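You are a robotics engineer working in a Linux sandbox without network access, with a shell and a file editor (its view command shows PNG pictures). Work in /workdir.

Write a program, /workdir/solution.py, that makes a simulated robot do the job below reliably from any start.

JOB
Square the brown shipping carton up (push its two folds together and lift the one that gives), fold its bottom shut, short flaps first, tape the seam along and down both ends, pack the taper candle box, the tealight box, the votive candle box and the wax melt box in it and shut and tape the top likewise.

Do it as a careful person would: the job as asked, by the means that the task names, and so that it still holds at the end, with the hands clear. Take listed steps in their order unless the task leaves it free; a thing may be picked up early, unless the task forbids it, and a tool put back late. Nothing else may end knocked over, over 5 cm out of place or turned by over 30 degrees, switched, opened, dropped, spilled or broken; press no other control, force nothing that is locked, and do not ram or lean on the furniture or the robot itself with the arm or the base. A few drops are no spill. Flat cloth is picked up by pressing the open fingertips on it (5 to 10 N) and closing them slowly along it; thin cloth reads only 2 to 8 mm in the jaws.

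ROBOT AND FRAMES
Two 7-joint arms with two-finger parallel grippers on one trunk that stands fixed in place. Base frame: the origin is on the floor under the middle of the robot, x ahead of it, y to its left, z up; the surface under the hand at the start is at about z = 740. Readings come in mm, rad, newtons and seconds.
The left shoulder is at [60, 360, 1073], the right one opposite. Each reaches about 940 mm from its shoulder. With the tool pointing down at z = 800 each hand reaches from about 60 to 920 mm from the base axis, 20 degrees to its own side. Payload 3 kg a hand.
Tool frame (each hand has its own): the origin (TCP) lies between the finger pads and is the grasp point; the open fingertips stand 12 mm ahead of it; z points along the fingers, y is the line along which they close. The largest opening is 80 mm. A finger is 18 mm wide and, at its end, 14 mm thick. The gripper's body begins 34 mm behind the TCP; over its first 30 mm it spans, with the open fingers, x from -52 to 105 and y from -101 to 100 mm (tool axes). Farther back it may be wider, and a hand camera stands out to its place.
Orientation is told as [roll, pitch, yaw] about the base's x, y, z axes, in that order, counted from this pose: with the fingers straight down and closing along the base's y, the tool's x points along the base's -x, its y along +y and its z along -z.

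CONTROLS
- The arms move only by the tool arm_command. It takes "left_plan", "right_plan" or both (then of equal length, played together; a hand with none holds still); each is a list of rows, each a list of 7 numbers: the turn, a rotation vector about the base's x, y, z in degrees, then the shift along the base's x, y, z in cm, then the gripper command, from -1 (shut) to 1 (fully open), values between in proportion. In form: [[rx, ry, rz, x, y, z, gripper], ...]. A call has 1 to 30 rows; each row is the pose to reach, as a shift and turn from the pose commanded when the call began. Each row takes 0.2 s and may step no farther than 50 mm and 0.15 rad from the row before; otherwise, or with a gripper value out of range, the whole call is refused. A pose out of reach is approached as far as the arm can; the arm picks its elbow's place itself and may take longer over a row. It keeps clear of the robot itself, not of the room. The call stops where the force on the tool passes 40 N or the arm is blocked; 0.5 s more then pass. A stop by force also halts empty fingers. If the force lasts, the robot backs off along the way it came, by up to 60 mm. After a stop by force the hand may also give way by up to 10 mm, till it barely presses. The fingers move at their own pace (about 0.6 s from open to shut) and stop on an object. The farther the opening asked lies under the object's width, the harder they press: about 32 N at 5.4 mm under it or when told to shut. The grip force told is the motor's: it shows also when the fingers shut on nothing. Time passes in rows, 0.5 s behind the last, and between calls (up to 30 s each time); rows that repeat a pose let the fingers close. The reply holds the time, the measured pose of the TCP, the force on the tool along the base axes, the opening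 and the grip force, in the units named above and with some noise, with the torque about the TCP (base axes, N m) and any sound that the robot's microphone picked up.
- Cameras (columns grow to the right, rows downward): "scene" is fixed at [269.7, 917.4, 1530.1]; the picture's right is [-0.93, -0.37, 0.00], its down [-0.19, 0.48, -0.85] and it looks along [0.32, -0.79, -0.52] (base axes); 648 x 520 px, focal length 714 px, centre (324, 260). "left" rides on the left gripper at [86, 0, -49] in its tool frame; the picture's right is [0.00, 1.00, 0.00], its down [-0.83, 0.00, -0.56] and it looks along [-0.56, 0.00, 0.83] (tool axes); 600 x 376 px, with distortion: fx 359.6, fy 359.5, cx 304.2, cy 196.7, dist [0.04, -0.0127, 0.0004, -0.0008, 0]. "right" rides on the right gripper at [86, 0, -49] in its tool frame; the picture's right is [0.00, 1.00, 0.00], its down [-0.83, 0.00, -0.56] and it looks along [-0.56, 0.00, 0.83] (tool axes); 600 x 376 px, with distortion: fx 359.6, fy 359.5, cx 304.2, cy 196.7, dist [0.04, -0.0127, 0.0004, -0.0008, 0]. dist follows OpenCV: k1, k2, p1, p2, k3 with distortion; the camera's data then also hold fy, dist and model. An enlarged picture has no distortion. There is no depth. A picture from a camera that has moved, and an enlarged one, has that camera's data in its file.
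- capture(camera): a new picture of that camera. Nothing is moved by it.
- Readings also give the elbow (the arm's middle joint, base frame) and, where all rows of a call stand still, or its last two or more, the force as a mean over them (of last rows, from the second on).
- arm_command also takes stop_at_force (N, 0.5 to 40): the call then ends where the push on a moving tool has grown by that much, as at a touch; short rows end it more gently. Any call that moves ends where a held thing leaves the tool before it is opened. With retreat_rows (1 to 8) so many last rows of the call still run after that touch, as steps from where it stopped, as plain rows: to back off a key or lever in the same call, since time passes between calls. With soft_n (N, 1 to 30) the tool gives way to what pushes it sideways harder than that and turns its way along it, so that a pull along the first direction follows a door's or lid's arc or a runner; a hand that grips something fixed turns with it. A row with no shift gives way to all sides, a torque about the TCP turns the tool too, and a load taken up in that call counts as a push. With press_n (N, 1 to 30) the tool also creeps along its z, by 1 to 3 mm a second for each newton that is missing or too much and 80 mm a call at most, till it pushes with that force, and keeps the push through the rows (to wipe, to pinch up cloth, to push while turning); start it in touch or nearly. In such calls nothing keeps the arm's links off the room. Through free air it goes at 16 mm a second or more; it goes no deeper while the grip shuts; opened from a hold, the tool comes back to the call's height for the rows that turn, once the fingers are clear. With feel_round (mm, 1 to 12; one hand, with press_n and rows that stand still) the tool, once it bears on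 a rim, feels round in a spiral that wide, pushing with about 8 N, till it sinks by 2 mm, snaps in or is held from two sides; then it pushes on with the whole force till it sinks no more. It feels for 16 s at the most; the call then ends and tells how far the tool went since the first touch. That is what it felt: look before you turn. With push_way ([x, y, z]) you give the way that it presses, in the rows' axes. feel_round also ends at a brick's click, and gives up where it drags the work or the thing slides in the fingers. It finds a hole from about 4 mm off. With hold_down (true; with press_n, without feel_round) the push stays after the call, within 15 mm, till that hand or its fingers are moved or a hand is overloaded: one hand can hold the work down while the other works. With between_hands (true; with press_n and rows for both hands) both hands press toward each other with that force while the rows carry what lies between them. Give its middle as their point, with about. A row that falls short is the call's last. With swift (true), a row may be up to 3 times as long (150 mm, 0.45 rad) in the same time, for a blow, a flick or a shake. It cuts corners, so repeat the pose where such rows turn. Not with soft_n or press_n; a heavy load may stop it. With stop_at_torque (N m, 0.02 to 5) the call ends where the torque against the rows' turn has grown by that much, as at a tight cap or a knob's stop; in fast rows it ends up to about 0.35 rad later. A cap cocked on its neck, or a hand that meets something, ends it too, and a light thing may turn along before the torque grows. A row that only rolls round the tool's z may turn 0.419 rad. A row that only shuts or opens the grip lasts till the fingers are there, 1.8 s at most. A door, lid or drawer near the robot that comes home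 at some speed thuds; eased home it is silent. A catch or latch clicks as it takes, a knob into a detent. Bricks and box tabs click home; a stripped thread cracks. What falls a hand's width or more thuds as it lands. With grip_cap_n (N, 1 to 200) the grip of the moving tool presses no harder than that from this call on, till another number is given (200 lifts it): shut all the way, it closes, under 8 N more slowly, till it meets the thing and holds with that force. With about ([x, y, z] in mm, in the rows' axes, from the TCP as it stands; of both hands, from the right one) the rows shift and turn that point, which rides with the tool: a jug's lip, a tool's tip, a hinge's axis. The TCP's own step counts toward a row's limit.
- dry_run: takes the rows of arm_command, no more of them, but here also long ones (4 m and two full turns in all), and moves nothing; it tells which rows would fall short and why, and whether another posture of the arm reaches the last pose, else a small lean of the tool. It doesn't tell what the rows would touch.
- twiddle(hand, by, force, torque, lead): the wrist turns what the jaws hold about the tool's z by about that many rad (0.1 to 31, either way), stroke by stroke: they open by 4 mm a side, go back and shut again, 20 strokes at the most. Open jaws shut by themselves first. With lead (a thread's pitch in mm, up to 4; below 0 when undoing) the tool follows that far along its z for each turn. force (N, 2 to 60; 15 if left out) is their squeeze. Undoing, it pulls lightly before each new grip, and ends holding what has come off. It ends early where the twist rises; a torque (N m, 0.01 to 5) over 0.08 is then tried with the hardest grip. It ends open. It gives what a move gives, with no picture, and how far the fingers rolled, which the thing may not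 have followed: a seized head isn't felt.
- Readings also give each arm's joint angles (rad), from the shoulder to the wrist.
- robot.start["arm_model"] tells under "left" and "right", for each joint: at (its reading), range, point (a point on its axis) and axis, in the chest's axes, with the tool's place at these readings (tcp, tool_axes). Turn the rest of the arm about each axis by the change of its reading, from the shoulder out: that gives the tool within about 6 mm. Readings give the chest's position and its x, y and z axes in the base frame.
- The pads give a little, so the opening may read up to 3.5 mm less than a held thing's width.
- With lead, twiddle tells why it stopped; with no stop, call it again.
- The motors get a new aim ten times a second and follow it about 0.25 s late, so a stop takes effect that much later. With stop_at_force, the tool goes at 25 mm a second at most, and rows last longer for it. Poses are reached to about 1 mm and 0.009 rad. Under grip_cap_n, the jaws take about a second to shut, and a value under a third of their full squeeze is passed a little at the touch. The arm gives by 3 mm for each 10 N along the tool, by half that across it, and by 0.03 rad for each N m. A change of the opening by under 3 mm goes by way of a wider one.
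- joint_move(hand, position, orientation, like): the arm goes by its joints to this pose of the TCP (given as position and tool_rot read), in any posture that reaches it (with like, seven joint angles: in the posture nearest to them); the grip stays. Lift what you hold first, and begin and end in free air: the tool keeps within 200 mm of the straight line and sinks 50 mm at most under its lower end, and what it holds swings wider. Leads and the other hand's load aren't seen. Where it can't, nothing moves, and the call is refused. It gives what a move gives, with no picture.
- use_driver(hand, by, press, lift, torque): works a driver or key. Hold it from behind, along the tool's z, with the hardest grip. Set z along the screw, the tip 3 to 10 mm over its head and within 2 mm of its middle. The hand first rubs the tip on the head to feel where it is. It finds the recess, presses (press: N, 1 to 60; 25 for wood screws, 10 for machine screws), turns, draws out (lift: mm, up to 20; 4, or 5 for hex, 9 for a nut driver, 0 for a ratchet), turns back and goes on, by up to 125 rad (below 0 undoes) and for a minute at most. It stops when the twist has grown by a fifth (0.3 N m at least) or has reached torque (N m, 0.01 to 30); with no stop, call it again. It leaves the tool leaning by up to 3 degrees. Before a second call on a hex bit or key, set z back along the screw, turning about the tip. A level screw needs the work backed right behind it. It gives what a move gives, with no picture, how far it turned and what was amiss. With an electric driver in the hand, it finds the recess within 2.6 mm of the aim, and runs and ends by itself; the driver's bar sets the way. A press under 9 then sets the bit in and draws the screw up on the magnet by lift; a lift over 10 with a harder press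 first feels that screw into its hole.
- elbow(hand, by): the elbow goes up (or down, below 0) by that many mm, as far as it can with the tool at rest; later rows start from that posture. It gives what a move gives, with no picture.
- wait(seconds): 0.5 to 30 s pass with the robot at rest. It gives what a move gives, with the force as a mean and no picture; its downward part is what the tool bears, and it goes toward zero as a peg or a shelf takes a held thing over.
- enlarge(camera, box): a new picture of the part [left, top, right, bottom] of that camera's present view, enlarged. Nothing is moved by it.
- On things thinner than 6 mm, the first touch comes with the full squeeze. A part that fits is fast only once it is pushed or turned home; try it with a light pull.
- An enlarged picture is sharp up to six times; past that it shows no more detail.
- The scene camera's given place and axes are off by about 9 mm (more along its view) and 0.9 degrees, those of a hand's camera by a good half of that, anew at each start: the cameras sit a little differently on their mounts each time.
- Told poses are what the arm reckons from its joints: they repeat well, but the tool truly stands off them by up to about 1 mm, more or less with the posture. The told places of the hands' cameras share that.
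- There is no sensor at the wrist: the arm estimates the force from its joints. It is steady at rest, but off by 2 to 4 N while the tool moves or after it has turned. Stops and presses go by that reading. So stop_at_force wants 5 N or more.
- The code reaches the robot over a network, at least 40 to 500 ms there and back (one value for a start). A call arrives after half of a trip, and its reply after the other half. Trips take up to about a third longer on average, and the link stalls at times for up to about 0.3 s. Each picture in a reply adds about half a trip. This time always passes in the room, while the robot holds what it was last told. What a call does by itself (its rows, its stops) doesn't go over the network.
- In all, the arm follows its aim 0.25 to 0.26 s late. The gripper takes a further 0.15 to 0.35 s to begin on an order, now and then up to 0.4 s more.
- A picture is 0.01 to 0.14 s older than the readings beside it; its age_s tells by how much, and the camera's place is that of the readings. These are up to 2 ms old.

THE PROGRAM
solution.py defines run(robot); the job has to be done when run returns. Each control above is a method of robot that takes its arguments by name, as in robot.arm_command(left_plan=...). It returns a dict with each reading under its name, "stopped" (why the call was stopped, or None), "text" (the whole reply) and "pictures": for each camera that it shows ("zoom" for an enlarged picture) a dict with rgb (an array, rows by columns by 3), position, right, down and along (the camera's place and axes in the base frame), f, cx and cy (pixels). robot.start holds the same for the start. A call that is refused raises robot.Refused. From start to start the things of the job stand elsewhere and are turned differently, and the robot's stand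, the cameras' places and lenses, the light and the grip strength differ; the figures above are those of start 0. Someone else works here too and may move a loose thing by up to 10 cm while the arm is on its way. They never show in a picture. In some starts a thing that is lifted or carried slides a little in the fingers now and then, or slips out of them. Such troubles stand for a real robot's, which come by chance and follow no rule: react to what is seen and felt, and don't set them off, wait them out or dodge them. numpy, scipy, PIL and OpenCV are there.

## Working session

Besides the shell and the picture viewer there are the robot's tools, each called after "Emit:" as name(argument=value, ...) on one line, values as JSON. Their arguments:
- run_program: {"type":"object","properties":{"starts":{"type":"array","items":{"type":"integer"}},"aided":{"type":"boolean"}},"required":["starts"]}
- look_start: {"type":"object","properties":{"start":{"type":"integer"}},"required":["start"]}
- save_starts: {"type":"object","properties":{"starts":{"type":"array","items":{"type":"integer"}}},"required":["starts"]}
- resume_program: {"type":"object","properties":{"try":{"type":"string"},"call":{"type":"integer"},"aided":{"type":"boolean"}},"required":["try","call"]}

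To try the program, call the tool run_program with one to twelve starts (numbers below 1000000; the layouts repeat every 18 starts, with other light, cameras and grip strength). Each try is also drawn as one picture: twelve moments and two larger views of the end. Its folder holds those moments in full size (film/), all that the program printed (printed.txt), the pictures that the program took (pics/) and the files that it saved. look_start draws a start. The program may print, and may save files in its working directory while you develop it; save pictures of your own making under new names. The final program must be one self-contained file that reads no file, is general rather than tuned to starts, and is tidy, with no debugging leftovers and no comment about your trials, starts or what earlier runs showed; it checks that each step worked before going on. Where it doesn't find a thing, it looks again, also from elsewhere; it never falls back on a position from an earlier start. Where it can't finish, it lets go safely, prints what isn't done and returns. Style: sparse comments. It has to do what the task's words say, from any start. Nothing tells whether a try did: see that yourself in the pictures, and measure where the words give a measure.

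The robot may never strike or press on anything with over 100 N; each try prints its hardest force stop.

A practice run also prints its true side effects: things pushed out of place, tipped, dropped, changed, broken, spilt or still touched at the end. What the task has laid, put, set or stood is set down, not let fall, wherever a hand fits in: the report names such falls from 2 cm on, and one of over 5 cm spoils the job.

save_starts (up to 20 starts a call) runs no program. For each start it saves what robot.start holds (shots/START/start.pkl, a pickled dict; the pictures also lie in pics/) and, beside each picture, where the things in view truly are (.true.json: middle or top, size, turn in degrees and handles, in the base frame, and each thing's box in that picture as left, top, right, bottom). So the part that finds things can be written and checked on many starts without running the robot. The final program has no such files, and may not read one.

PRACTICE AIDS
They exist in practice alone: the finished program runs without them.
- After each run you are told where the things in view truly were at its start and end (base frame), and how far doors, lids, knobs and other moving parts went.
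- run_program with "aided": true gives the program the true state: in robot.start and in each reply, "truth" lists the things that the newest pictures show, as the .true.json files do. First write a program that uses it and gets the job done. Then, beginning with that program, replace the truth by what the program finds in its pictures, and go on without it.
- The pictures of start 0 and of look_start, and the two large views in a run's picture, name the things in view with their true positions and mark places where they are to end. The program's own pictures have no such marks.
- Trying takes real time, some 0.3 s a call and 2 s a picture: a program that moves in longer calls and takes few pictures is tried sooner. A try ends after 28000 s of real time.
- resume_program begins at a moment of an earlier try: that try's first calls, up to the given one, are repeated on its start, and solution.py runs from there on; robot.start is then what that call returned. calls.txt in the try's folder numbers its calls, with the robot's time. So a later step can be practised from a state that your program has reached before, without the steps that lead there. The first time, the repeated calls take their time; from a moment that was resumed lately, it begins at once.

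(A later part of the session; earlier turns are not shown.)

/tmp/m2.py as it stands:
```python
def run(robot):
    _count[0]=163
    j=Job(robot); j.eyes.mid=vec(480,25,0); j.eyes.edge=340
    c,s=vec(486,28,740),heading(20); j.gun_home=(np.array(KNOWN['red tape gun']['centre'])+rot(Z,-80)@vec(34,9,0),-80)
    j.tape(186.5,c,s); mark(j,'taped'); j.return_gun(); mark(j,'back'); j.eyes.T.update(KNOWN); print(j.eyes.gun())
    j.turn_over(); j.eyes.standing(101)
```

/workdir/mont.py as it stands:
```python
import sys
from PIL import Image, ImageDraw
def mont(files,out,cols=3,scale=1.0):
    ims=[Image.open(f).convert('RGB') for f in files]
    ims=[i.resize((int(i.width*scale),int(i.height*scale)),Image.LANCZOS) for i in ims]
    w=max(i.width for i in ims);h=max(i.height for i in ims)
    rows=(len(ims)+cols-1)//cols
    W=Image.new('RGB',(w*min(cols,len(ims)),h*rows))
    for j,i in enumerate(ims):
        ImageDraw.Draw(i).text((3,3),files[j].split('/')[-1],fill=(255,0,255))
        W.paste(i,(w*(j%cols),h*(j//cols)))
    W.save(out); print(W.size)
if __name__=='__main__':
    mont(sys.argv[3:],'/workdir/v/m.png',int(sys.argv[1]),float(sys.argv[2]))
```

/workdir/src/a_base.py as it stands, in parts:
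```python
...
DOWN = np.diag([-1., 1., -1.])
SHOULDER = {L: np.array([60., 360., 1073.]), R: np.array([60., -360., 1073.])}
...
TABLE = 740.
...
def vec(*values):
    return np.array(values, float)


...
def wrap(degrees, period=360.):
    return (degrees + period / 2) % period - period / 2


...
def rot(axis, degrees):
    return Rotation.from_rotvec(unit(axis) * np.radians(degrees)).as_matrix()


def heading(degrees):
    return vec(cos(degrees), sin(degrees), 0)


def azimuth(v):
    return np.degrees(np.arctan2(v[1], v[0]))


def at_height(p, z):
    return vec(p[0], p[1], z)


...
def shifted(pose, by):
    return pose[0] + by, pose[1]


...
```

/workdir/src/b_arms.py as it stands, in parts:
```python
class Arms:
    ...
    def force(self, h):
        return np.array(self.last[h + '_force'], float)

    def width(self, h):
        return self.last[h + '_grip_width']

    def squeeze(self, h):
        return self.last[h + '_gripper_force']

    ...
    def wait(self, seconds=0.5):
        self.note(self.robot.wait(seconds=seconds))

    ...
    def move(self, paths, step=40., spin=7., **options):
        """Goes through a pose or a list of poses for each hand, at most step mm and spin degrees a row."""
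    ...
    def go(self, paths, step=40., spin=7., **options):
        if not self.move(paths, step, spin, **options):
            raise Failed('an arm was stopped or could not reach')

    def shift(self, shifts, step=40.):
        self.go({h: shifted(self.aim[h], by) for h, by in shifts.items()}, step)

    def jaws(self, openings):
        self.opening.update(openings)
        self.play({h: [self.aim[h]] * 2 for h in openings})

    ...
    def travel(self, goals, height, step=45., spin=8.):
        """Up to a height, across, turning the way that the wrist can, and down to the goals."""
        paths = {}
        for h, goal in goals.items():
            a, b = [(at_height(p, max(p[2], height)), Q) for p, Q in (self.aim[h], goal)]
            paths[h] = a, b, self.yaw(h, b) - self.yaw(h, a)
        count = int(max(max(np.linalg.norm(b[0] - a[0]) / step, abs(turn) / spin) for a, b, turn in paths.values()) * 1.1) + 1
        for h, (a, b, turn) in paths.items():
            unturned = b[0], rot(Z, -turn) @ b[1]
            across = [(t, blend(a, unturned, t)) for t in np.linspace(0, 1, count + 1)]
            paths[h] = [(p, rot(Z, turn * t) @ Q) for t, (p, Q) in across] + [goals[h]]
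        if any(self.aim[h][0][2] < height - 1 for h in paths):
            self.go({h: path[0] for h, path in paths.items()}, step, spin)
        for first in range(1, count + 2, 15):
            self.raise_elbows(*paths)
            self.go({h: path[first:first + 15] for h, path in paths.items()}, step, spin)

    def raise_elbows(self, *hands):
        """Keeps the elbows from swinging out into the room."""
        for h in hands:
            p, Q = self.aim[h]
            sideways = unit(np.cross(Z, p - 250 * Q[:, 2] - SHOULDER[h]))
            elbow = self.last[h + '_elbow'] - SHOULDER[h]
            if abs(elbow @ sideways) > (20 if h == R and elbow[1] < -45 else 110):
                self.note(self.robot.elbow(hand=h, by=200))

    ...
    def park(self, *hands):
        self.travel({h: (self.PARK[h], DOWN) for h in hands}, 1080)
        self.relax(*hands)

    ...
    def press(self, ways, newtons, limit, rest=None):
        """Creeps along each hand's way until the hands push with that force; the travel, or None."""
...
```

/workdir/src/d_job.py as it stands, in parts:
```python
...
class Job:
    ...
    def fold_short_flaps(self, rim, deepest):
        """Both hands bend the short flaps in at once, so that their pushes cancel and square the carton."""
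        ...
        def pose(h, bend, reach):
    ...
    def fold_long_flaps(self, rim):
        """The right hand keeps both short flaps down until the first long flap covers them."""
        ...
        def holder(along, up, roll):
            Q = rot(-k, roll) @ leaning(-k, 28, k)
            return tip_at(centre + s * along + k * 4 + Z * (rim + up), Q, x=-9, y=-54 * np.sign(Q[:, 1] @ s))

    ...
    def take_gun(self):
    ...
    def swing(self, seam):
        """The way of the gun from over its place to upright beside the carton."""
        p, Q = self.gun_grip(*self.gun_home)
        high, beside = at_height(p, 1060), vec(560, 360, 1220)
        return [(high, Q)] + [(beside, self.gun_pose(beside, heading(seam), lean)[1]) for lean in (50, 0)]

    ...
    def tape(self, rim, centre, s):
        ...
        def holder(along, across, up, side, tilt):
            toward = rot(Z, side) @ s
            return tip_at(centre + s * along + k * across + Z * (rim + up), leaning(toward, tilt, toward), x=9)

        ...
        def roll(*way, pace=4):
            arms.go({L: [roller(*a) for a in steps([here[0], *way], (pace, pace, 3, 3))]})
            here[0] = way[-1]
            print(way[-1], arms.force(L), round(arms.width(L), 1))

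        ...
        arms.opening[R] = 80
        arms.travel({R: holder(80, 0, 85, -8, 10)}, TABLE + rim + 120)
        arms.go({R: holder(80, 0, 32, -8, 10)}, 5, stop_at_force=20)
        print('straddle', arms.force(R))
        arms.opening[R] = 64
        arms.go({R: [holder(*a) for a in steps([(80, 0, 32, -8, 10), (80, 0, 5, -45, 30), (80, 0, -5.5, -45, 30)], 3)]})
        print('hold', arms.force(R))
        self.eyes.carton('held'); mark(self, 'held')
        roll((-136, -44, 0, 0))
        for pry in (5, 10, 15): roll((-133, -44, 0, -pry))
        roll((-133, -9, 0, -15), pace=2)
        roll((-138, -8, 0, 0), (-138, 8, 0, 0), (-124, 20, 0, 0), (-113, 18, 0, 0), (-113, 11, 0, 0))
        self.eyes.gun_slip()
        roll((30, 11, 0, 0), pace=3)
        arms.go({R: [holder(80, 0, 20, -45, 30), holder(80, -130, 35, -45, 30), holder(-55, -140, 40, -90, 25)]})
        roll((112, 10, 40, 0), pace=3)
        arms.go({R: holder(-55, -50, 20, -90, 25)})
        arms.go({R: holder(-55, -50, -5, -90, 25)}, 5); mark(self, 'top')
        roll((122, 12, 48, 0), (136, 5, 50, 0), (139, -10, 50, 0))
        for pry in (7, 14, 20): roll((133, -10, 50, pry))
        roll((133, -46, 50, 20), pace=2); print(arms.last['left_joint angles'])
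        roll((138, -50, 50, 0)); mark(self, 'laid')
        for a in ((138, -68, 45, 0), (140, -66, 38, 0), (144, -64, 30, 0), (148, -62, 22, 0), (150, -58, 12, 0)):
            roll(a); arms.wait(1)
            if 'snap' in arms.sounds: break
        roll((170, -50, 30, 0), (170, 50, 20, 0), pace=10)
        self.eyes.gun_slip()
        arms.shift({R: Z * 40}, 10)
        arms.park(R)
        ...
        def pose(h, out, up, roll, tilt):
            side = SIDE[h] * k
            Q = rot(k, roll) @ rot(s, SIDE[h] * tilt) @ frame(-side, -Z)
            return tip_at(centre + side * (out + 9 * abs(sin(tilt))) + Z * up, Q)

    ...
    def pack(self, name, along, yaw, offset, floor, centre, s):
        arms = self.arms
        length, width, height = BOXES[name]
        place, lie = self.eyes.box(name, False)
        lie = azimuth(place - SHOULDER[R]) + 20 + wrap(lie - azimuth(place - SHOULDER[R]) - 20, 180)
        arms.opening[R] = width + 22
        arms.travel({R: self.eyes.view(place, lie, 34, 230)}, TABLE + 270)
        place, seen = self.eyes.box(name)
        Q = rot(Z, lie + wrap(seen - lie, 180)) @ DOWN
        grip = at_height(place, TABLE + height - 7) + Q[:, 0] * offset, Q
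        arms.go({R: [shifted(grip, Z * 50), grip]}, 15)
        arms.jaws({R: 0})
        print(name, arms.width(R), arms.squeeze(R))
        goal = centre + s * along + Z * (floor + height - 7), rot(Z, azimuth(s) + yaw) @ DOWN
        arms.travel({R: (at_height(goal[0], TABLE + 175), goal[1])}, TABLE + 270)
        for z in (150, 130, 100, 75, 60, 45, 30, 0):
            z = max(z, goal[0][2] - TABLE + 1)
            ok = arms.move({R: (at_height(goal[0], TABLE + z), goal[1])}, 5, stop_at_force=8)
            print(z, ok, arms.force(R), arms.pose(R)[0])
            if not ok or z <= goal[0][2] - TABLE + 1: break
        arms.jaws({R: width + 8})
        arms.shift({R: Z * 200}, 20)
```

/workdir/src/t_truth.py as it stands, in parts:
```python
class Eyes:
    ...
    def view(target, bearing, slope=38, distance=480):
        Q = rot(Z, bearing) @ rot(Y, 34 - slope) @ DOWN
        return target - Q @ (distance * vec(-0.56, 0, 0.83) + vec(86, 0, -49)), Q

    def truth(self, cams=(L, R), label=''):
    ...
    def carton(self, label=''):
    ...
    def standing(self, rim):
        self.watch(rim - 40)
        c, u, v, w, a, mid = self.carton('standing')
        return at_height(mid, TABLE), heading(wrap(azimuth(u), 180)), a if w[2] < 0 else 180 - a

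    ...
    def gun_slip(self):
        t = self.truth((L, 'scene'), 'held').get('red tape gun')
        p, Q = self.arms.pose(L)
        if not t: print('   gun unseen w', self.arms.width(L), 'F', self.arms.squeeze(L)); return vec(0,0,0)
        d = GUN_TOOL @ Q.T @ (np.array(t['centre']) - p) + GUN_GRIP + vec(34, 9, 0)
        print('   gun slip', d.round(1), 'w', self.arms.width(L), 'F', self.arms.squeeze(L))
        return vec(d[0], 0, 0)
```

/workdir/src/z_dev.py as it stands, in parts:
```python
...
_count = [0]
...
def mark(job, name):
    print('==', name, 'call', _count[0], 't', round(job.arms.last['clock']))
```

View /workdir/v/m.png

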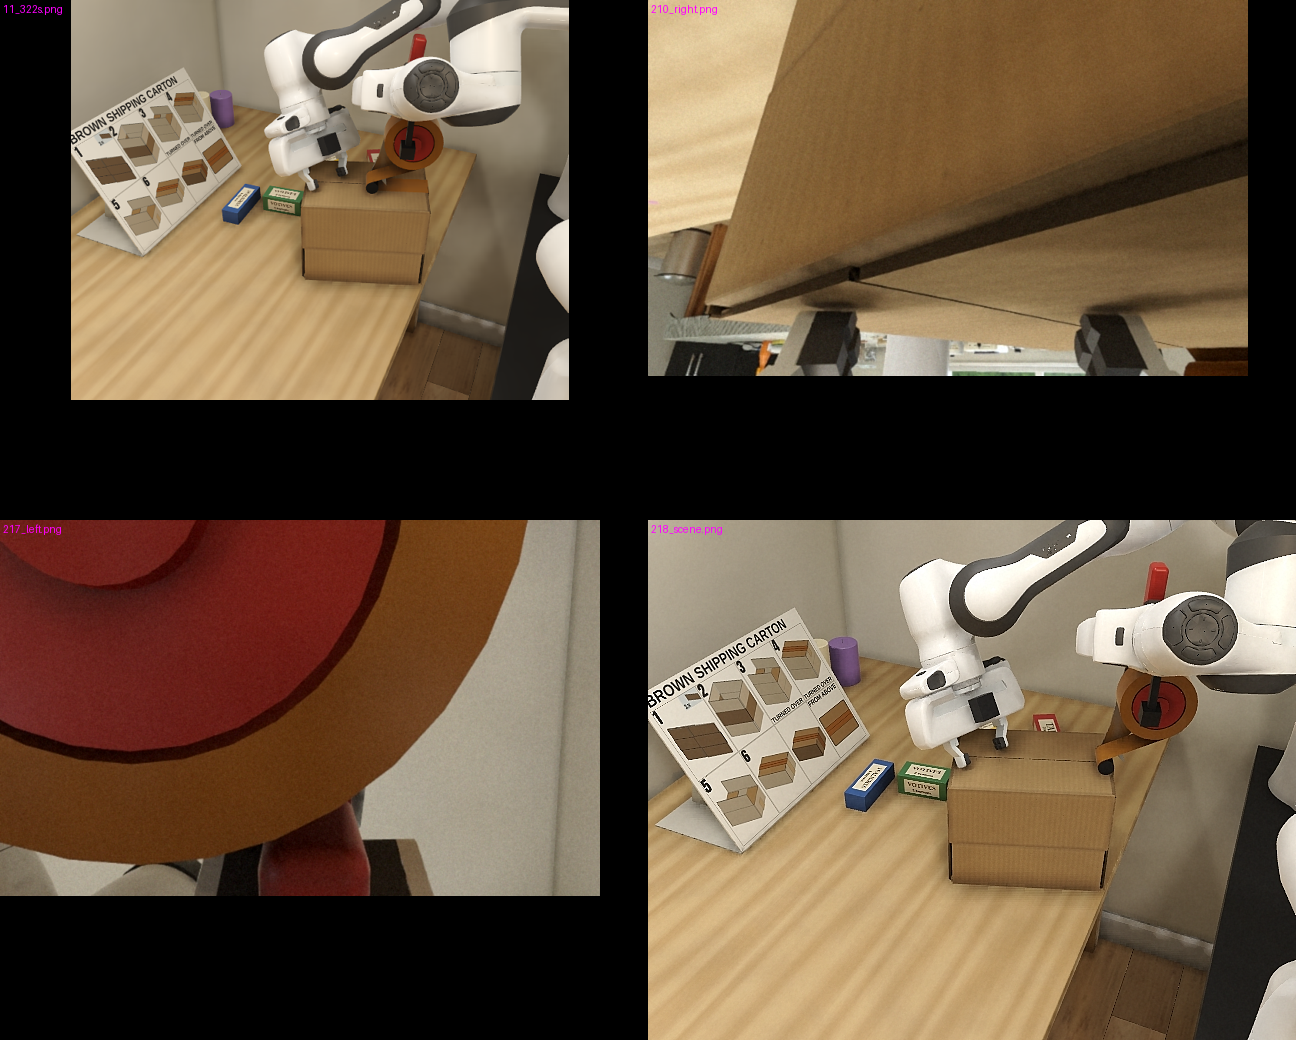

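```bash
cd /workdir; python3 - <<'E'
s=open('src/d_job.py').read()
a=s.index("        roll((-136, -44, 0, 0))"); b=s.index("        arms.go({R: holder(-55, -50, 20")
s=s[:a]+'''        roll((-136, -48, 0, 0), (-133, -48, 0, -11))
        roll((-133, -8, 0, -11), pace=2)
        roll((-138, -8, 0, 0), (-138, 10, 0, 0), (-124, 26, 0, 0), (-112, 24, 0, 0))
        arms.wait()
        rest = {L: arms.force(L)}
        roll((-112, 19, 0, 0))
        gone = arms.press({L: -Z}, 13, 20, rest)
        slip[0] += 8 - gone; print('gone', gone, slip)
        here[0] = (-112, 11, 0, 0)
        self.eyes.gun_slip()
        roll((-55, 11, 0, 0), pace=3)
        arms.go({R: [holder(80, 0, 20, -45, 30), holder(90, -150, 35, -45, 30), holder(-20, -220, 40, -90, 25)]})
        roll((112, 10, 40, 0), pace=3)
'''+s[b:]
s=s.replace("for pry in (7, 14, 20): roll((133, -10, 50, pry))","for pry in (5, 10, 14): roll((133, -10, 50, pry))").replace("roll((133, -46, 50, 20)","roll((133, -50, 50, 14)")
open('src/d_job.py','w').write(s)
E
LAY=4 ./mk < /tmp/m2.py
```

```text
(no output)
```

Emit:
resume_program(try="046_start4", call=163, aided=true)

```text
start 4: the program ran to its end; ended at 471 s after 97 calls; force stops 0; side effects: none; picture: runs/048_start4/film.png
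truly, at the start (base frame, mm): brown shipping carton middle [530.0, 105.0, 742.0], turned -90.0 degrees; taper candle box middle [564.0, -319.0, 753.0], turned 118.0 degrees; brown shipping carton inside top [485.0, 105.0, 828.0], turned -90.0 degrees; tealight box middle [818.0, -17.0, 757.0], turned 93.0 degrees; votive candle box middle [725.0, -66.0, 761.0], turned -173.0 degrees; wax melt box middle [702.0, -293.0, 754.0], turned 58.0 degrees; brown shipping carton left wall middle [530.0, 140.0, 749.0], turned to 2.0 degrees (shut 90.0, open 0.0); brown shipping carton left bottom flap middle [440.0, 140.0, 749.0], turned to 0.0 degrees (shut 90.0, open 0.0); brown shipping carton front bottom flap middle [436.0, 105.0, 742.0], turned to 0.0 degrees (shut 90.0, open 0.0); brown shipping carton left top flap middle [620.0, 140.0, 749.0], turned to 0.0 degrees (shut 90.0, open 0.0); brown shipping carton front top flap middle [624.0, 105.0, 742.0], turned to 0.0 degrees (shut 90.0, open 0.0); brown shipping carton back wall middle [530.0, -65.0, 752.0], turned to 178.0 degrees (shut 90.0, open 0.0); brown shipping carton back bottom flap middle [436.0, -65.0, 752.0], turned to 0.0 degrees (shut 90.0, open 0.0); red tape gun middle [754.0, 271.0, 769.0], turned -80.0 degrees; brown shipping carton back top flap middle [624.0, -65.0, 752.0], turned to 0.0 degrees (shut 90.0, open 0.0); brown shipping carton right top flap middle [620.0, -100.0, 745.0], turned to -0.0 degrees (shut 90.0, open 0.0)
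truly, at the end (base frame, mm): brown shipping carton middle [456.0, 111.0, 792.0], turned 19.0 degrees; taper candle box middle [564.0, -319.0, 753.0], turned 118.0 degrees; tealight box middle [818.0, -17.0, 757.0], turned 93.0 degrees; votive candle box middle [725.0, -66.0, 761.0], turned -173.0 degrees; wax melt box middle [702.0, -293.0, 754.0], turned 58.0 degrees; brown shipping carton front top flap middle [456.0, 111.0, 886.0], turned to 0.4 degrees (shut 90.0, open 0.0); brown shipping carton back top flap middle [514.0, -51.0, 886.0], turned to 1.1 degrees (shut 90.0, open 0.0); brown shipping carton left top flap middle [370.0, -11.0, 882.0], turned to 0.0 degrees (shut 90.0, open 0.0); brown shipping carton right top flap middle [600.0, 70.0, 882.0], turned to -0.0 degrees (shut 90.0, open 0.0); brown shipping carton back wall middle [515.0, -52.0, 792.0], turned to 90.6 degrees (shut 90.0, open 0.0); brown shipping carton left wall middle [370.0, -11.0, 792.0], turned to 89.4 degrees (shut 90.0, open 0.0); brown shipping carton front bottom flap middle [470.0, 70.0, 742.0], turned to 90.1 degrees (shut 90.0, open 0.0); brown shipping carton back bottom flap middle [500.0, -11.0, 742.0], turned to 90.0 degrees (shut 90.0, open 0.0); brown shipping carton right wall middle [600.0, 70.0, 792.0], turned to 89.4 degrees (shut 90.0, open 0.0); brown shipping carton left bottom flap middle [411.0, 4.0, 745.0], turned to 89.8 degrees (shut 90.0, open 0.0)
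truly, parts that move: brown shipping carton left wall turns from 90 (shut) to 0 (open) degrees: 2 at the start, 2 to 89.9 on the way, 89.4 at the end; brown shipping carton left bottom flap turns from 90 (shut) to 0 (open) degrees: 0 at the start, 0 to 90 on the way, 89.8 at the end; brown shipping carton front bottom flap turns from 90 (shut) to 0 (open) degrees: 0 at the start, 0 to 90.3 on the way, 90.1 at the end; brown shipping carton left top flap turns from 90 (shut) to 0 (open) degrees: 0 at the start, 0 to 0 on the way, 0 at the end; brown shipping carton front top flap turns from 90 (shut) to 0 (open) degrees: 0 at the start, 0 to 1 on the way, 0.4 at the end; brown shipping carton back wall turns from 90 (shut) to 0 (open) degrees: 178 at the start, 90.1 to 178 on the way, 90.6 at the end; brown shipping carton back bottom flap turns from 90 (shut) to 0 (open) degrees: 0 at the start, 0 to 90.3 on the way, 90 at the end; brown shipping carton back top flap turns from 90 (shut) to 0 (open) degrees: 0 at the start, 0 to 1.2 on the way, 1.1 at the end
   gun slip [-1.1  0.4 -1.9] w 21.8 F 22.2
(-160, -44, 0, 0) [-2.   2.1 -5. ] 21.8
[-0.204, -1.319, 1.265, 2.822, 2.306, 1.094, -1.499]
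straddle [-1.1 -0.3  3.9]
hold [-3.4 -1.  15.7]
   C [487.  28. 876.] u-160 a89 wz-1.00 kb90 fb90 lb90 rb90
== held call 173 t 300
   !! 174 heard: rip
(-133, -48, 0, -11) [-5.6 -0.4 -4.9] 25.5
   !! 175 heard: rip, rip
(-133, -8, 0, -11) [-5.6 -0.5 -5.6] 25.5
(-112, 24, 0, 0) [-1.6  1.  -5.2] 21.8
(-112, 19, 0, 0) [-2.1  1.4 -3.9] 21.8
   !! 179 heard: rip
gone 5.212121212121213 [1.7 0.  0. ]
   gun slip [3.  0.6 0.8] w 21.8 F 22.1
   !! 184 heard: rip, rip, rip
(-55, 11, 0, 0) [-3.5  0.8  7.5] 21.8
   !! 186 heard: rip, rip, rip, rip
   !! 187 heard: rip, rip, rip, rip
(112, 10, 40, 0) [-0.5  0.2  2.8] 22.6
== top call 189 t 342
(139, -10, 50, 0) [ 1.5 -0.1 -2.8] 21.8
   !! 191 heard: rip
(133, -10, 50, 5) [ 4.9  1.  -2.9] 23.7
(133, -10, 50, 10) [ 5.2  0.1 -3.2] 25.5
(133, -10, 50, 14) [ 6.3  0.8 -3.4] 27.8
   !! 194 heard: rip, rip
(133, -50, 50, 14) [ 6.   1.6 -2.9] 27.8
[-2.342, -0.925, 2.121, 1.6, 1.981, 1.922, -1.025]
(138, -50, 50, 0) [ 0.7 -0.7 -3. ] 25.9
== laid call 195 t 354
(138, -68, 45, 0) [ 1.3 -0.2 -3.6] 25.5
(140, -66, 38, 0) [ 3.7  1.3 -1.4] 24.8
(144, -64, 30, 0) [7.2 2.1 2. ] 24.4
(148, -62, 22, 0) [16.8  7.7 22.2] 25.5
(150, -58, 12, 0) [13.4  6.7 27.3] 27.0
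   !! 207 heard: snap
(170, 50, 20, 0) [-0.2  0.7 -4.2] 22.9
   gun slip [ 4.1 -2.2  1.4] w 22.9 F 21.8
== taped call 214 t 383
== back call 219 t 397
(array([769.2, 233.8, 769. ]), -81.0)
   C [487.  27. 876.] u-160 a89 wz-1.00 kb90 fb90 lb90 rb90
(113.5, 116, 0, 15) [-1.3  1.1 -2. ] [-0.7 -1.9 -2. ]
(88.5, 116, 0, 15) [-1.9  1.1 -0.2] [ 1.4 -4.  -2.6]
gone 4.621991437208619
(np.float64(83.87800856279138), 240, 0, 0) [-6.2 11.1 -2.2] [  3.4 -12.3  -3.2]
(np.float64(83.87800856279138), 240, 90, 0) [-1.5  8.2 -0.1] [  3.1 -10.1  -1.6]
(np.float64(83.87800856279138), 240, 180, 0) [-2.2 11.7  2.8] [  6.8 -14.1   2.3]
(np.float64(83.87800856279138), 80, 180, -20) [-2.2 10.7  3.2] [  6.3 -12.6   2.7]
down 6.657575757575759
(198.5, 300, 180, -70) [ 2.3 -2.6  0.4] [0.  1.7 2.3]
   C [486.  29. 792.] u19 a89 wz1.00 kb90 fb90 lb90
```

```bash
cd /workdir; ls runs/048*/film runs/048*/pics/*.png | tr '\n' ' '; python3 mont.py 3 0.75 $(ls runs/048*/pics/*.png | tail -6) $(ls runs/048*/film/* | tail -6)
```

```text
runs/048_start4/pics/201_left.png runs/048_start4/pics/202_scene.png runs/048_start4/pics/210_left.png runs/048_start4/pics/211_right.png runs/048_start4/pics/221_left.png runs/048_start4/pics/222_scene.png runs/048_start4/pics/250_left.png runs/048_start4/pics/251_scene.png runs/048_start4/pics/265_left.png runs/048_start4/pics/270_left.png runs/048_start4/pics/271_right.png runs/048_start4/pics/304_left.png runs/048_start4/pics/305_right.png  runs/048_start4/film: 00_279s.png 01_283s.png 02_300s.png 03_316s.png 04_318s.png 05_338s.png 06_375s.png 07_396s.png 08_418s.png 09_440s.png 10_464s.png 11_471s.png (1458, 1560)
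```

View /workdir/v/m.png

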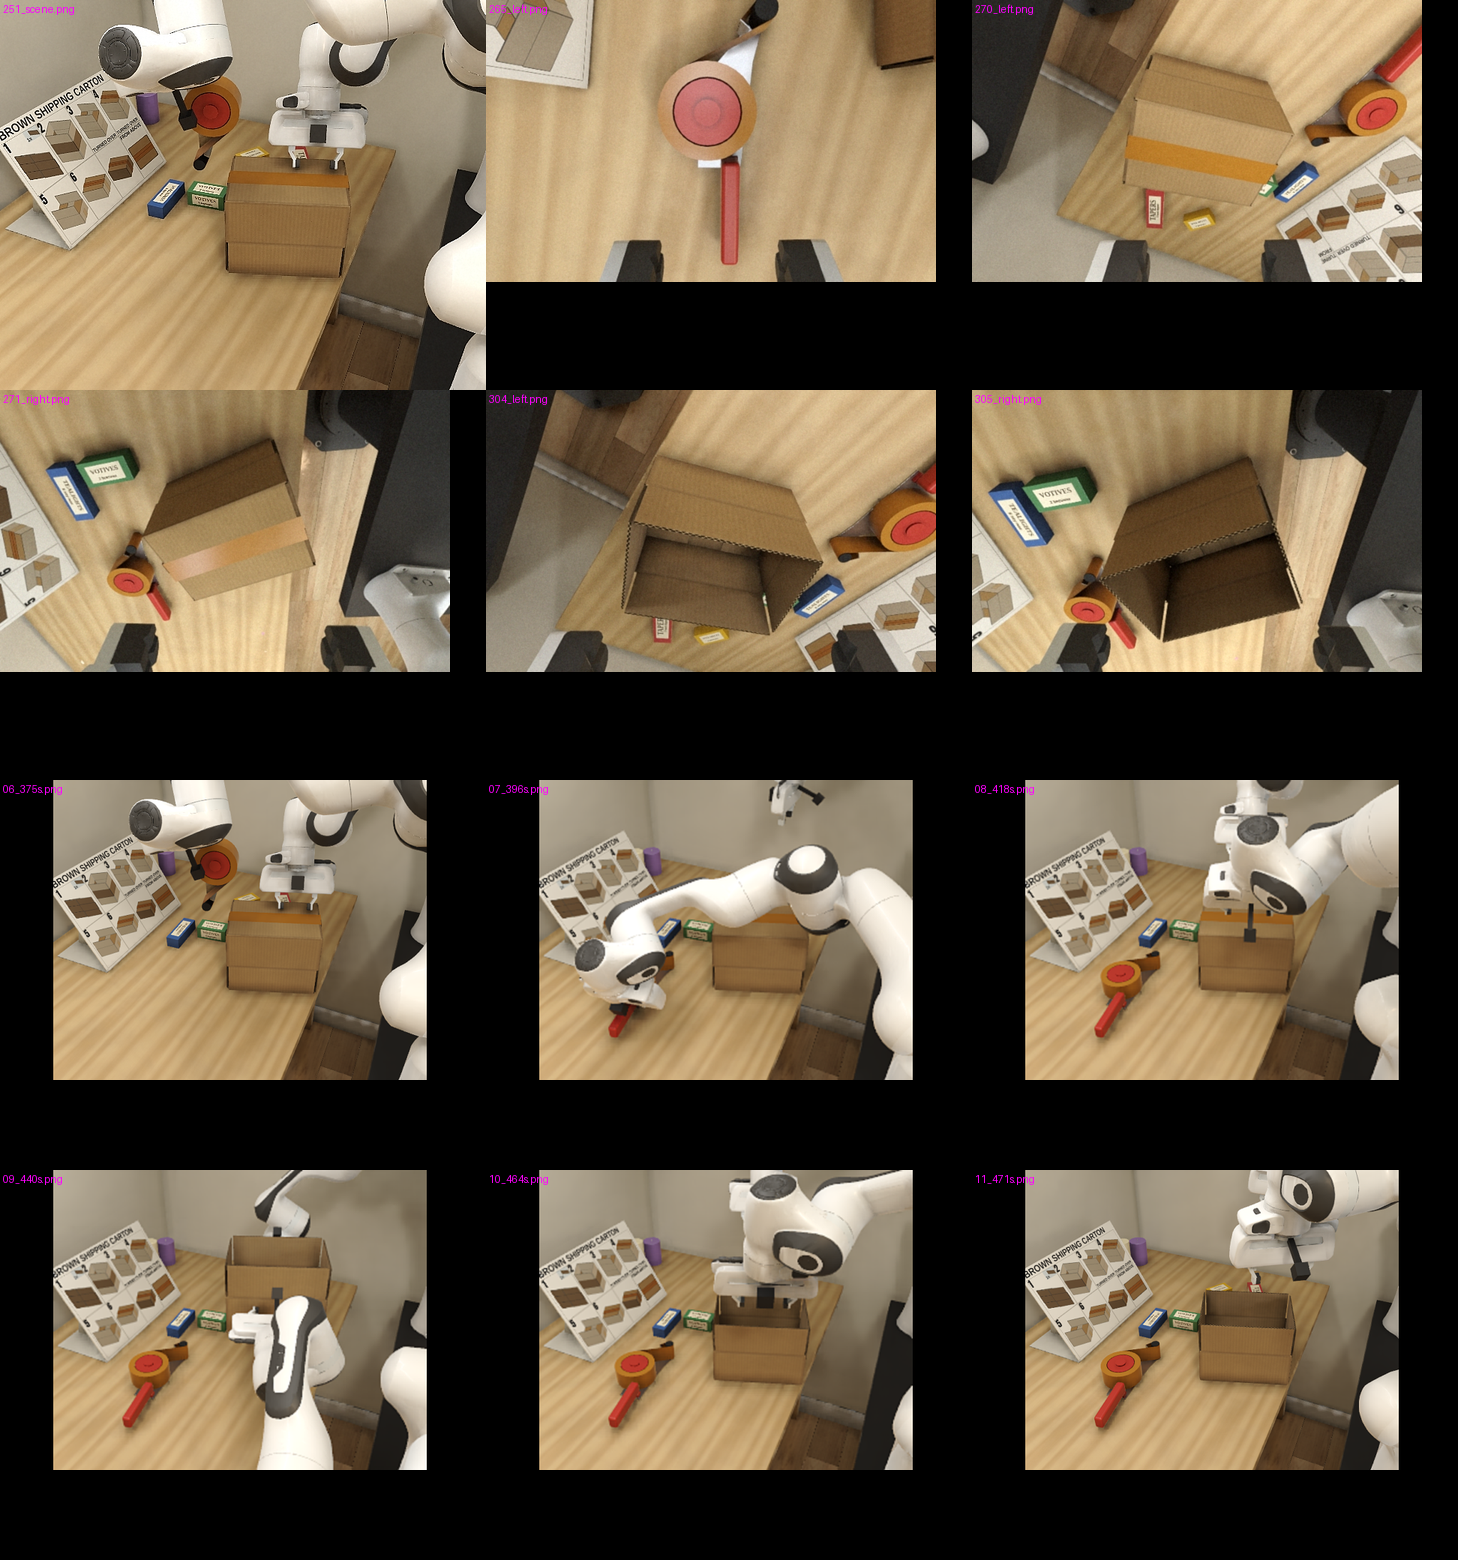

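```bash
cd /workdir; cat > /tmp/m2.py <<'E'
def run(robot):
    _count[0]=260
    j=Job(robot); j.eyes.mid=vec(486,29,0); j.eyes.edge=340
    c,u,v,w,a,mid=j.eyes.carton(); c=at_height(mid,TABLE); s=heading(wrap(azimuth(u),180))
    j.arms.travel({L:j.eyes.view(c+Z*90,azimuth(s)-40,45,430),R:j.eyes.view(c+Z*90,azimuth(s)+140,45,430)},1000); j.eyes.truth(label='ends')
    j.arms.park(L); mark(j,'ends')
    for a in (('taper candle box',30,47,0,7),('tealight box',30,47,0,33),('votive candle box',-33,133,-32,7),('wax melt box',-33,133,-32,49)):
        j.pack(*a,c,s); mark(j,a[0]); c,s,_=j.eyes.standing(101); print([(n[:4],np.round(rot(Z,-azimuth(s))@(np.array(t['centre'])-c)).tolist(),round(t['yaw']-azimuth(s))) for n,t in j.eyes.T.items() if n==a[0]]); j.arms.park(L)
E
sed -i 's/TABLE + height - 7) + Q\[:, 0\] \* offset, Q/TABLE + height - 7) - Q[:, 0] * offset, Q/' src/d_job.py
LAY=4 ./mk < /tmp/m2.py
```

```text
(no output)
```

Emit:
resume_program(try="048_start4", call=260, aided=true)

```text
start 4: the program crashed; ended at 520 s after 29 calls; force stops 0; side effects: none; picture: runs/049_start4/film.png
truly, at the start (base frame, mm): brown shipping carton middle [530.0, 105.0, 742.0], turned -90.0 degrees; taper candle box middle [564.0, -319.0, 753.0], turned 118.0 degrees; brown shipping carton inside top [485.0, 105.0, 828.0], turned -90.0 degrees; tealight box middle [818.0, -17.0, 757.0], turned 93.0 degrees; votive candle box middle [725.0, -66.0, 761.0], turned -173.0 degrees; wax melt box middle [702.0, -293.0, 754.0], turned 58.0 degrees; brown shipping carton left wall middle [530.0, 140.0, 749.0], turned to 2.0 degrees (shut 90.0, open 0.0); brown shipping carton left bottom flap middle [440.0, 140.0, 749.0], turned to 0.0 degrees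 (shut 90.0, open 0.0); brown shipping carton front bottom flap middle [436.0, 105.0, 742.0], turned to 0.0 degrees (shut 90.0, open 0.0); brown shipping carton left top flap middle [620.0, 140.0, 749.0], turned to 0.0 degrees (shut 90.0, open 0.0); brown shipping carton front top flap middle [624.0, 105.0, 742.0], turned to 0.0 degrees (shut 90.0, open 0.0); brown shipping carton back wall middle [530.0, -65.0, 752.0], turned to 178.0 degrees (shut 90.0, open 0.0); brown shipping carton back bottom flap middle [436.0, -65.0, 752.0], turned to 0.0 degrees (shut 90.0, open 0.0); red tape gun middle [754.0, 271.0, 769.0], turned -80.0 degrees; brown shipping carton back top flap middle [624.0, -65.0, 752.0], turned to 0.0 degrees (shut 90.0, open 0.0); brown shipping carton right top flap middle [620.0, -100.0, 745.0], turned to -0.0 degrees (shut 90.0, open 0.0)
truly, at the end (base frame, mm): brown shipping carton middle [454.0, 108.0, 792.0], turned 21.0 degrees; taper candle box middle [514.0, 42.0, 760.0], turned -114.0 degrees; tealight box middle [818.0, -17.0, 757.0], turned 93.0 degrees; votive candle box middle [725.0, -66.0, 761.0], turned -173.0 degrees; wax melt box middle [702.0, -293.0, 754.0], turned 58.0 degrees; brown shipping carton back top flap middle [517.0, -55.0, 886.0], turned to -0.9 degrees (shut 90.0, open 0.0); brown shipping carton front top flap middle [454.0, 108.0, 886.0], turned to 0.0 degrees (shut 90.0, open 0.0); brown shipping carton left top flap middle [371.0, -16.0, 882.0], turned to 0.0 degrees (shut 90.0, open 0.0); brown shipping carton back wall middle [517.0, -54.0, 792.0], turned to 90.6 degrees (shut 90.0, open 0.0); brown shipping carton right top flap middle [599.0, 70.0, 882.0], turned to -0.0 degrees (shut 90.0, open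 0.0); brown shipping carton left wall middle [371.0, -16.0, 792.0], turned to 89.4 degrees (shut 90.0, open 0.0); brown shipping carton back bottom flap middle [501.0, -14.0, 742.0], turned to 90.0 degrees (shut 90.0, open 0.0); brown shipping carton front bottom flap middle [469.0, 68.0, 742.0], turned to 90.0 degrees (shut 90.0, open 0.0); brown shipping carton left bottom flap middle [412.0, 0.0, 745.0], turned to 89.8 degrees (shut 90.0, open 0.0); brown shipping carton right wall middle [600.0, 70.0, 792.0], turned to 89.4 degrees (shut 90.0, open 0.0)
truly, parts that move: brown shipping carton left wall turns from 90 (shut) to 0 (open) degrees: 2 at the start, 2 to 89.9 on the way, 89.4 at the end; brown shipping carton left bottom flap turns from 90 (shut) to 0 (open) degrees: 0 at the start, 0 to 90 on the way, 89.8 at the end; brown shipping carton front bottom flap turns from 90 (shut) to 0 (open) degrees: 0 at the start, 0 to 90.3 on the way, 90 at the end; brown shipping carton left top flap turns from 90 (shut) to 0 (open) degrees: 0 at the start, 0 to 0 on the way, 0 at the end; brown shipping carton front top flap turns from 90 (shut) to 0 (open) degrees: 0 at the start, -0.4 to 1 on the way, 0 at the end; brown shipping carton back wall turns from 90 (shut) to 0 (open) degrees: 178 at the start, 90.1 to 178 on the way, 90.6 at the end; brown shipping carton back bottom flap turns from 90 (shut) to 0 (open) degrees: 0 at the start, 0 to 90.3 on the way, 90 at the end; brown shipping carton back top flap turns from 90 (shut) to 0 (open) degrees: 0 at the start, -0.9 to 1.2 on the way, -0.9 at the end
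0.6] [512.5  39.6 888.8]
130 True [1.3 1.8 0.9] [512.8  39.6 869.2]
100 True [ 0.5 -1.  -0.5] [513.   39.3 839.7]
75 True [-0.9 -0.2  0. ] [512.4  39.9 814.4]
60 True [ 0.4  0.5 -2.6] [512.8  39.4 799.5]
45 True [-0.3  1.4 -0.3] [512.5  40.  785.1]
   !! 283 the right forearm leant on something, up to 19 N
   !! 284 the right forearm leant on something, up to 33 N hardest press of base, trunk or arm so far: 33 N
30 True [-0.6  0.2 -0.9] [513.9  40.9 772.9]
   !! 285 the right forearm leant on something, up to 45 N hardest press of base, trunk or arm so far: 44 N stopped in row 2 (right hand): the arm was blocked (forearm on something outside); the commanded pose is now the measured one
27.0 False [ 1.8 -2.2 -1.6] [513.9  43.1 773. ]
   !! 286 the right forearm leant on something, up to 7 N hardest press of base, trunk or arm so far: 44 N
   !! 287 the right forearm leant on something, up to 5 N hardest press of base, trunk or arm so far: 44 N
== taper candle box call 287 t 517
   !! 288 hardest press of base, trunk or arm so far: 44 N
   !! 289 the right forearm leant on something, up to 38 N hardest press of base, trunk or arm so far: 44 N stopped in row 9 (right hand): the arm was blocked (forearm on something outside); the commanded pose is now the measured one
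Traceback (most recent call last):
  File "solution.py", line 758, in run
    j.pack(*a,c,s); mark(j,a[0]); c,s,_=j.eyes.standing(101); print([(n[:4],np.round(rot(Z,-azimuth(s))@(np.array(t['centre'])-c)).tolist(),round(t['yaw']-azimuth(s))) for n,t in j.eyes.T.items() if n==a[0]]); j.arms.park(L)
                                        ~~~~~~~~~~~~~~~^^^^^
  File "solution.py", line 331, in standing
    self.watch(rim - 40)
    ~~~~~~~~~~^^^^^^^^^^
  File "solution.py", line 303, in watch
    self.arms.travel({L: self.view(t, -55), R: self.view(t, 85)}, 1080)
    ~~~~~~~~~~~~~~~~^^^^^^^^^^^^^^^^^^^^^^^^^^^^^^^^^^^^^^^^^^^^^^^^^^^
  File "solution.py", line 235, in travel
    self.go({h: path[first:first + 15] for h, path in paths.items()}, step, spin)
    ~~~~~~~^^^^^^^^^^^^^^^^^^^^^^^^^^^^^^^^^^^^^^^^^^^^^^^^^^^^^^^^^^^^^^^^^^^^^^
  File "solution.py", line 204, in go
    raise Failed('an arm was stopped or could not reach')
<run_path>.Failed: an arm was stopped or could not reach
```

```bash
cd /workdir; head -8 runs/049*/printed.txt; grep ' r ' runs/049*/log.txt | cut -c1-150; python3 mont.py 2 1 $(ls runs/049*/pics/*.png | tail -3) $(ls runs/049*/film/* | tail -2| head -1)
```

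```text
   C [485.  29. 792.] u19 a89 wz1.00 kb90 fb90 lb90
== ends call 267 t 479
taper candle box 47.4 21.8
150 True [-1.5 -1.  -0.6] [512.5  39.6 888.8]
130 True [1.3 1.8 0.9] [512.8  39.6 869.2]
100 True [ 0.5 -1.  -0.5] [513.   39.3 839.7]
75 True [-0.9 -0.2  0. ] [512.4  39.9 814.4]
60 True [ 0.4  0.5 -2.6] [512.8  39.4 799.5]
263 r [469.0, -179.0, 1137.0] [0.0, -0.07, 1.49] [0.4, 1.7, 0.4] [0.74, -0.39, -0.31, 2.3, -0.06, 1.18, -1.01] [43.0, -410.0, 1395.0] 79.9
264 r [682.0, -44.0, 1102.0] [0.0, -0.19, 2.78] [-1.3, -0.1, 0.1] [0.65, 0.62, -0.35, 1.1, 0.33, 1.6, -2.44] [274.0, -233.0, 1284.0] 79.9
267 r [682.0, -45.0, 1102.0] [0.0, -0.19, 2.78] [0.2, -0.6, 0.6] [0.65, 0.62, -0.35, 1.1, 0.32, 1.6, -2.44] [274.0, -233.0, 1285.0] 79.9
268 r [615.0, -159.0, 1058.0] [0.0, -0.1, 0.91] [0.8, 1.1, 1.4] [0.94, 0.12, -0.63, 2.0, 0.16, 0.96, -0.68] [160.0, -305.0, 1379.0] 69.9
269 r [548.0, -273.0, 1013.0] [0.0, -0.0, -0.96] [0.7, 1.5, 3.9] [0.92, -0.11, -0.73, 2.33, -0.1, 0.9, 1.22] [119.0, -374.0, 1394.0] 69.9
270 r [544.0, -282.0, 895.0] [0.0, 0.0, -1.08] [0.5, 0.6, 3.7] [0.86, 0.16, -0.69, 2.43, 0.19, 0.59, 1.1] [174.0, -307.0, 1374.0] 69.9
272 r [564.0, -319.0, 758.0] [0.0, 0.0, -1.08] [-1.2, 0.9, 3.4] [0.57, 0.57, -0.41, 2.3, 0.64, 0.38, 0.71] [275.0, -260.0, 1298.0] 69.9
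273 r [564.0, -319.0, 758.0] [0.0, 0.0, -1.08] [-0.8, 1.3, 3.2] [0.58, 0.57, -0.41, 2.3, 0.63, 0.38, 0.71] [275.0, -260.0, 1298.0] 47.4
274 r [564.0, -319.0, 1010.0] [0.0, 0.0, -1.08] [0.7, 0.6, 0.9] [0.84, -0.07, -0.75, 2.3, -0.06, 0.9, 1.2] [127.0, -370.0, 1392.0] 47.4
275 r [521.0, -20.0, 1010.0] [0.0, 0.0, 0.78] [0.4, 0.7, 0.9] [1.14, 0.16, -0.52, 2.05, 0.1, 0.96, -0.21] [148.0, -267.0, 1374.0] 47.4
276 r [513.0, 39.0, 915.0] [0.0, -0.0, 1.16] [-0.1, 0.7, 0.5] [1.08, 0.39, -0.38, 2.01, 0.2, 0.78, -0.56] [176.0, -206.0, 1337.0] 47.4
277 r [512.0, 40.0, 889.0] [0.0, 0.0, 1.16] [-1.5, -1.0, -0.6] [1.1, 0.44, -0.39, 2.01, 0.24, 0.74, -0.59] [180.0, -193.0, 1327.0] 47.4
278 r [513.0, 40.0, 869.0] [0.0, 0.0, 1.16] [1.3, 1.8, 0.9] [1.08, 0.48, -0.37, 2.01, 0.26, 0.7, -0.61] [186.0, -186.0, 1319.0] 47.4
279 r [513.0, 39.0, 840.0] [0.0, 0.0, 1.16] [0.5, -1.0, -0.5] [1.06, 0.53, -0.34, 2.01, 0.29, 0.65, -0.62] [195.0, -175.0, 1305.0] 47.4
280 r [512.0, 40.0, 814.0] [0.0, 0.0, 1.16] [-0.9, -0.2, 0.0] [1.04, 0.58, -0.32, 2.0, 0.31, 0.6, -0.64] [203.0, -166.0, 1293.0] 47.4
281 r [513.0, 39.0, 800.0] [0.0, 0.0, 1.16] [0.4, 0.5, -2.6] [1.03, 0.62, -0.3, 1.99, 0.32, 0.58, -0.64] [209.0, -161.0, 1285.0] 47.4
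282 r [512.0, 40.0, 785.0] [0.0, 0.0, 1.16] [-0.3, 1.4, -0.3] [1.02, 0.65, -0.28, 1.98, 0.33, 0.56, -0.65] [213.0, -156.0, 1277.0] 47.4
283 r [513.0, 42.0, 773.0] [0.0, -0.01, 1.16] [-0.2, -0.8, -1.2] [1.03, 0.68, -0.29, 1.97, 0.36, 0.54, -0.67] [215.0, -149.0, 1268.0] 47.4
284 r [514.0, 41.0, 773.0] [-0.0, -0.01, 1.16] [-0.6, 0.2, -0.9] [1.02, 0.68, -0.29, 1.97, 0.36, 0.53, -0.68] [216.0, -150.0, 1269.0] 47.4
285 r [514.0, 43.0, 773.0] [0.0, -0.01, 1.16] [1.8, -2.2, -1.6] [1.02, 0.68, -0.29, 1.96, 0.36, 0.54, -0.68] [216.0, -150.0, 1268.0] 47.4
286 r [514.0, 42.0, 773.0] [0.0, -0.01, 1.16] [0.8, -0.4, -1.3] [1.02, 0.68, -0.28, 1.97, 0.36, 0.53, -0.68] [216.0, -150.0, 1269.0] 56.2
287 r [514.0, 42.0, 972.0] [0.0, -0.01, 1.16] [0.5, -0.7, -0.6] [1.12, 0.3, -0.42, 1.97, 0.16, 0.9, -0.54] [162.0, -225.0, 1352.0] 56.2
288 r [513.0, 42.0, 1079.0] [0.0, -0.01, 1.16] [0.2, -0.6, -1.1] [1.12, 0.18, -0.42, 1.84, 0.08, 1.13, -0.49] [147.0, -258.0, 1371.0] 56.2
289 r [467.0, -174.0, 1134.0] [-0.0, -0.07, 1.48] [0.4, 0.9, -1.4] [1.02, -0.44, -0.54, 2.3, -0.18, 1.18, -0.9] [60.0, -442.0, 1389.0] 56.2
(1280, 800)
```

View /workdir/v/m.png

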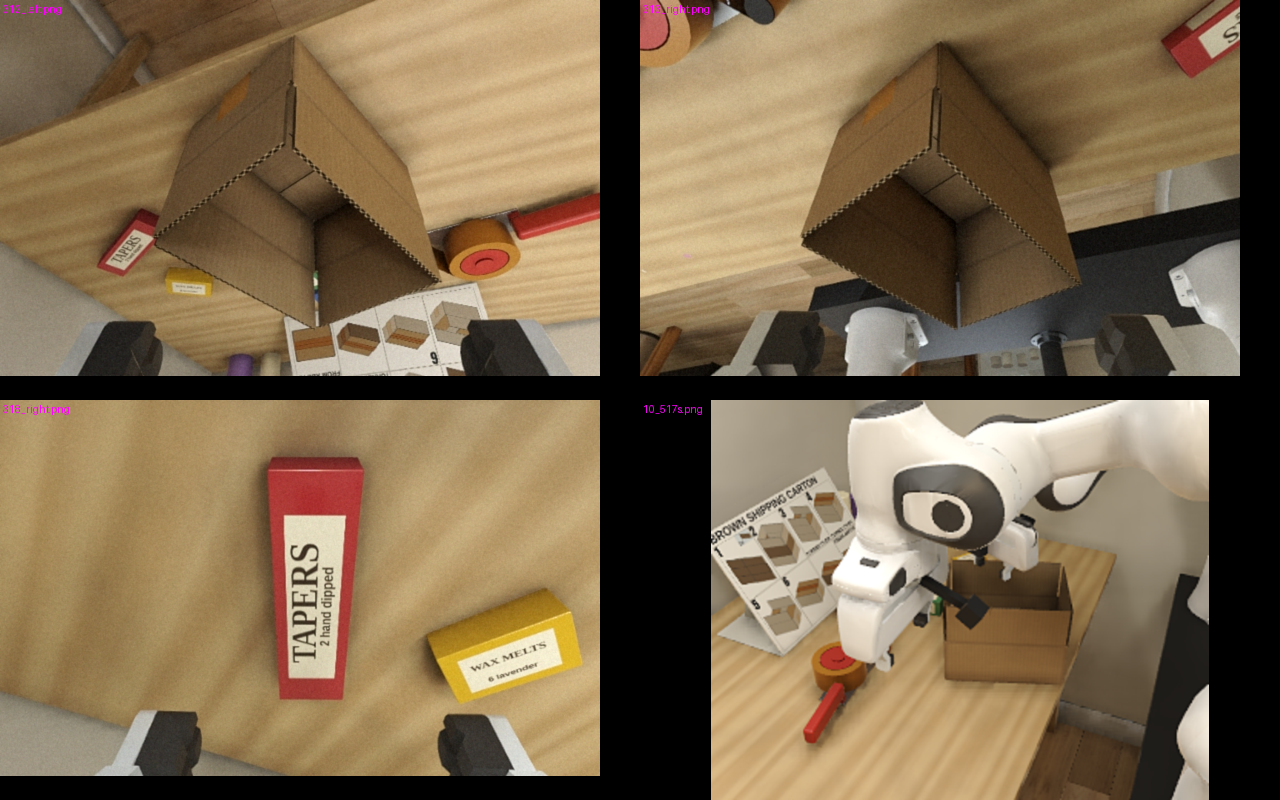

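```bash
cd /workdir; python3 - <<'E'
s=open('src/b_arms.py').read()
a=s.index("        for first in range(1, count + 2, 15):"); b=s.index("    def raise_elbows")
s=s[:a]+'''        folded = R in paths and min(np.linalg.norm((p - SHOULDER[R])[:2]) for p, _ in paths[R]) < 495
        size = 4 if folded else 20
        for first in range(1, count + 2, size):
            self.raise_elbows(*paths)
            self.go({h: path[first:first + size] for h, path in paths.items()}, step, spin)

'''+s[b:]
open('src/b_arms.py','w').write(s)
s=open('src/t_truth.py').read()
s=s.replace("{L: self.view(t, -55), R: self.view(t, 85)}","{L: self.view(t, -35), R: self.view(t, 145)}")
open('src/t_truth.py','w').write(s)
s=open('src/d_job.py').read()
a=s.index("        Q = rot(Z, lie + wrap(seen")
s=s[:a]+'''        tilted = rot(Y, 7 if floor + height < 40 else 0) @ DOWN
        lie += wrap(seen - lie, 180)
        grip = at_height(place, TABLE + height - 4) - heading(lie) * offset, rot(Z, lie) @ tilted
        arms.go({R: [shifted(grip, Z * 50), grip]}, 15)
        arms.jaws({R: 0})
        print(name, arms.width(R), arms.squeeze(R))
        Q = rot(Z, azimuth(s) + yaw) @ tilted
        goal = at_height(centre + s * along + Q[:, 2] * 50, TABLE + floor + height - 4), Q
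        arms.travel({R: (at_height(goal[0], TABLE + 240), goal[1])}, TABLE + 260)
        self.eyes.truth((R,), 'carry')
        ok = arms.move({R: shifted(goal, Z)}, 5, stop_at_force=8)
        print(ok, arms.force(R), arms.pose(R)[0] - goal[0])
        arms.jaws({R: width + 8})
        arms.shift({R: Z * 200}, 20)
'''
open('src/d_job.py','w').write(s)
E
cat > /tmp/m2.py <<'E'
def run(robot):
    _count[0]=260
    j=Job(robot); j.eyes.mid=vec(486,29,0); j.eyes.edge=340
    c,s,_=j.eyes.standing(101); j.arms.park(L)
    for a in (('taper candle box',30,47,0,7),('tealight box',30,47,0,33),('votive candle box',-33,133,32,7),('wax melt box',-33,133,32,49)):
        j.pack(*a,c,s); mark(j,a[0]); c,s,_=j.eyes.standing(101); print([(n[:4],np.round(rot(Z,-azimuth(s))@(np.array(t['centre'])-c)).tolist(),round(t['yaw']-azimuth(s))) for n,t in j.eyes.T.items() if n==a[0]]); j.arms.park(L)
    mark(j,'packed')
    j.fold_short_flaps(101.5,{L:108,R:102}); mark(j,'short'); j.fold_long_flaps(101.5); mark(j,'long')
    c,s,_=j.eyes.standing(101.5); j.take_gun(); mark(j,'gun')
    j.arms.go({L:j.swing(azimuth(s))},35,6); mark(j,'swing')
E
LAY=4 ./mk < /tmp/m2.py
```

```text
(no output)
```

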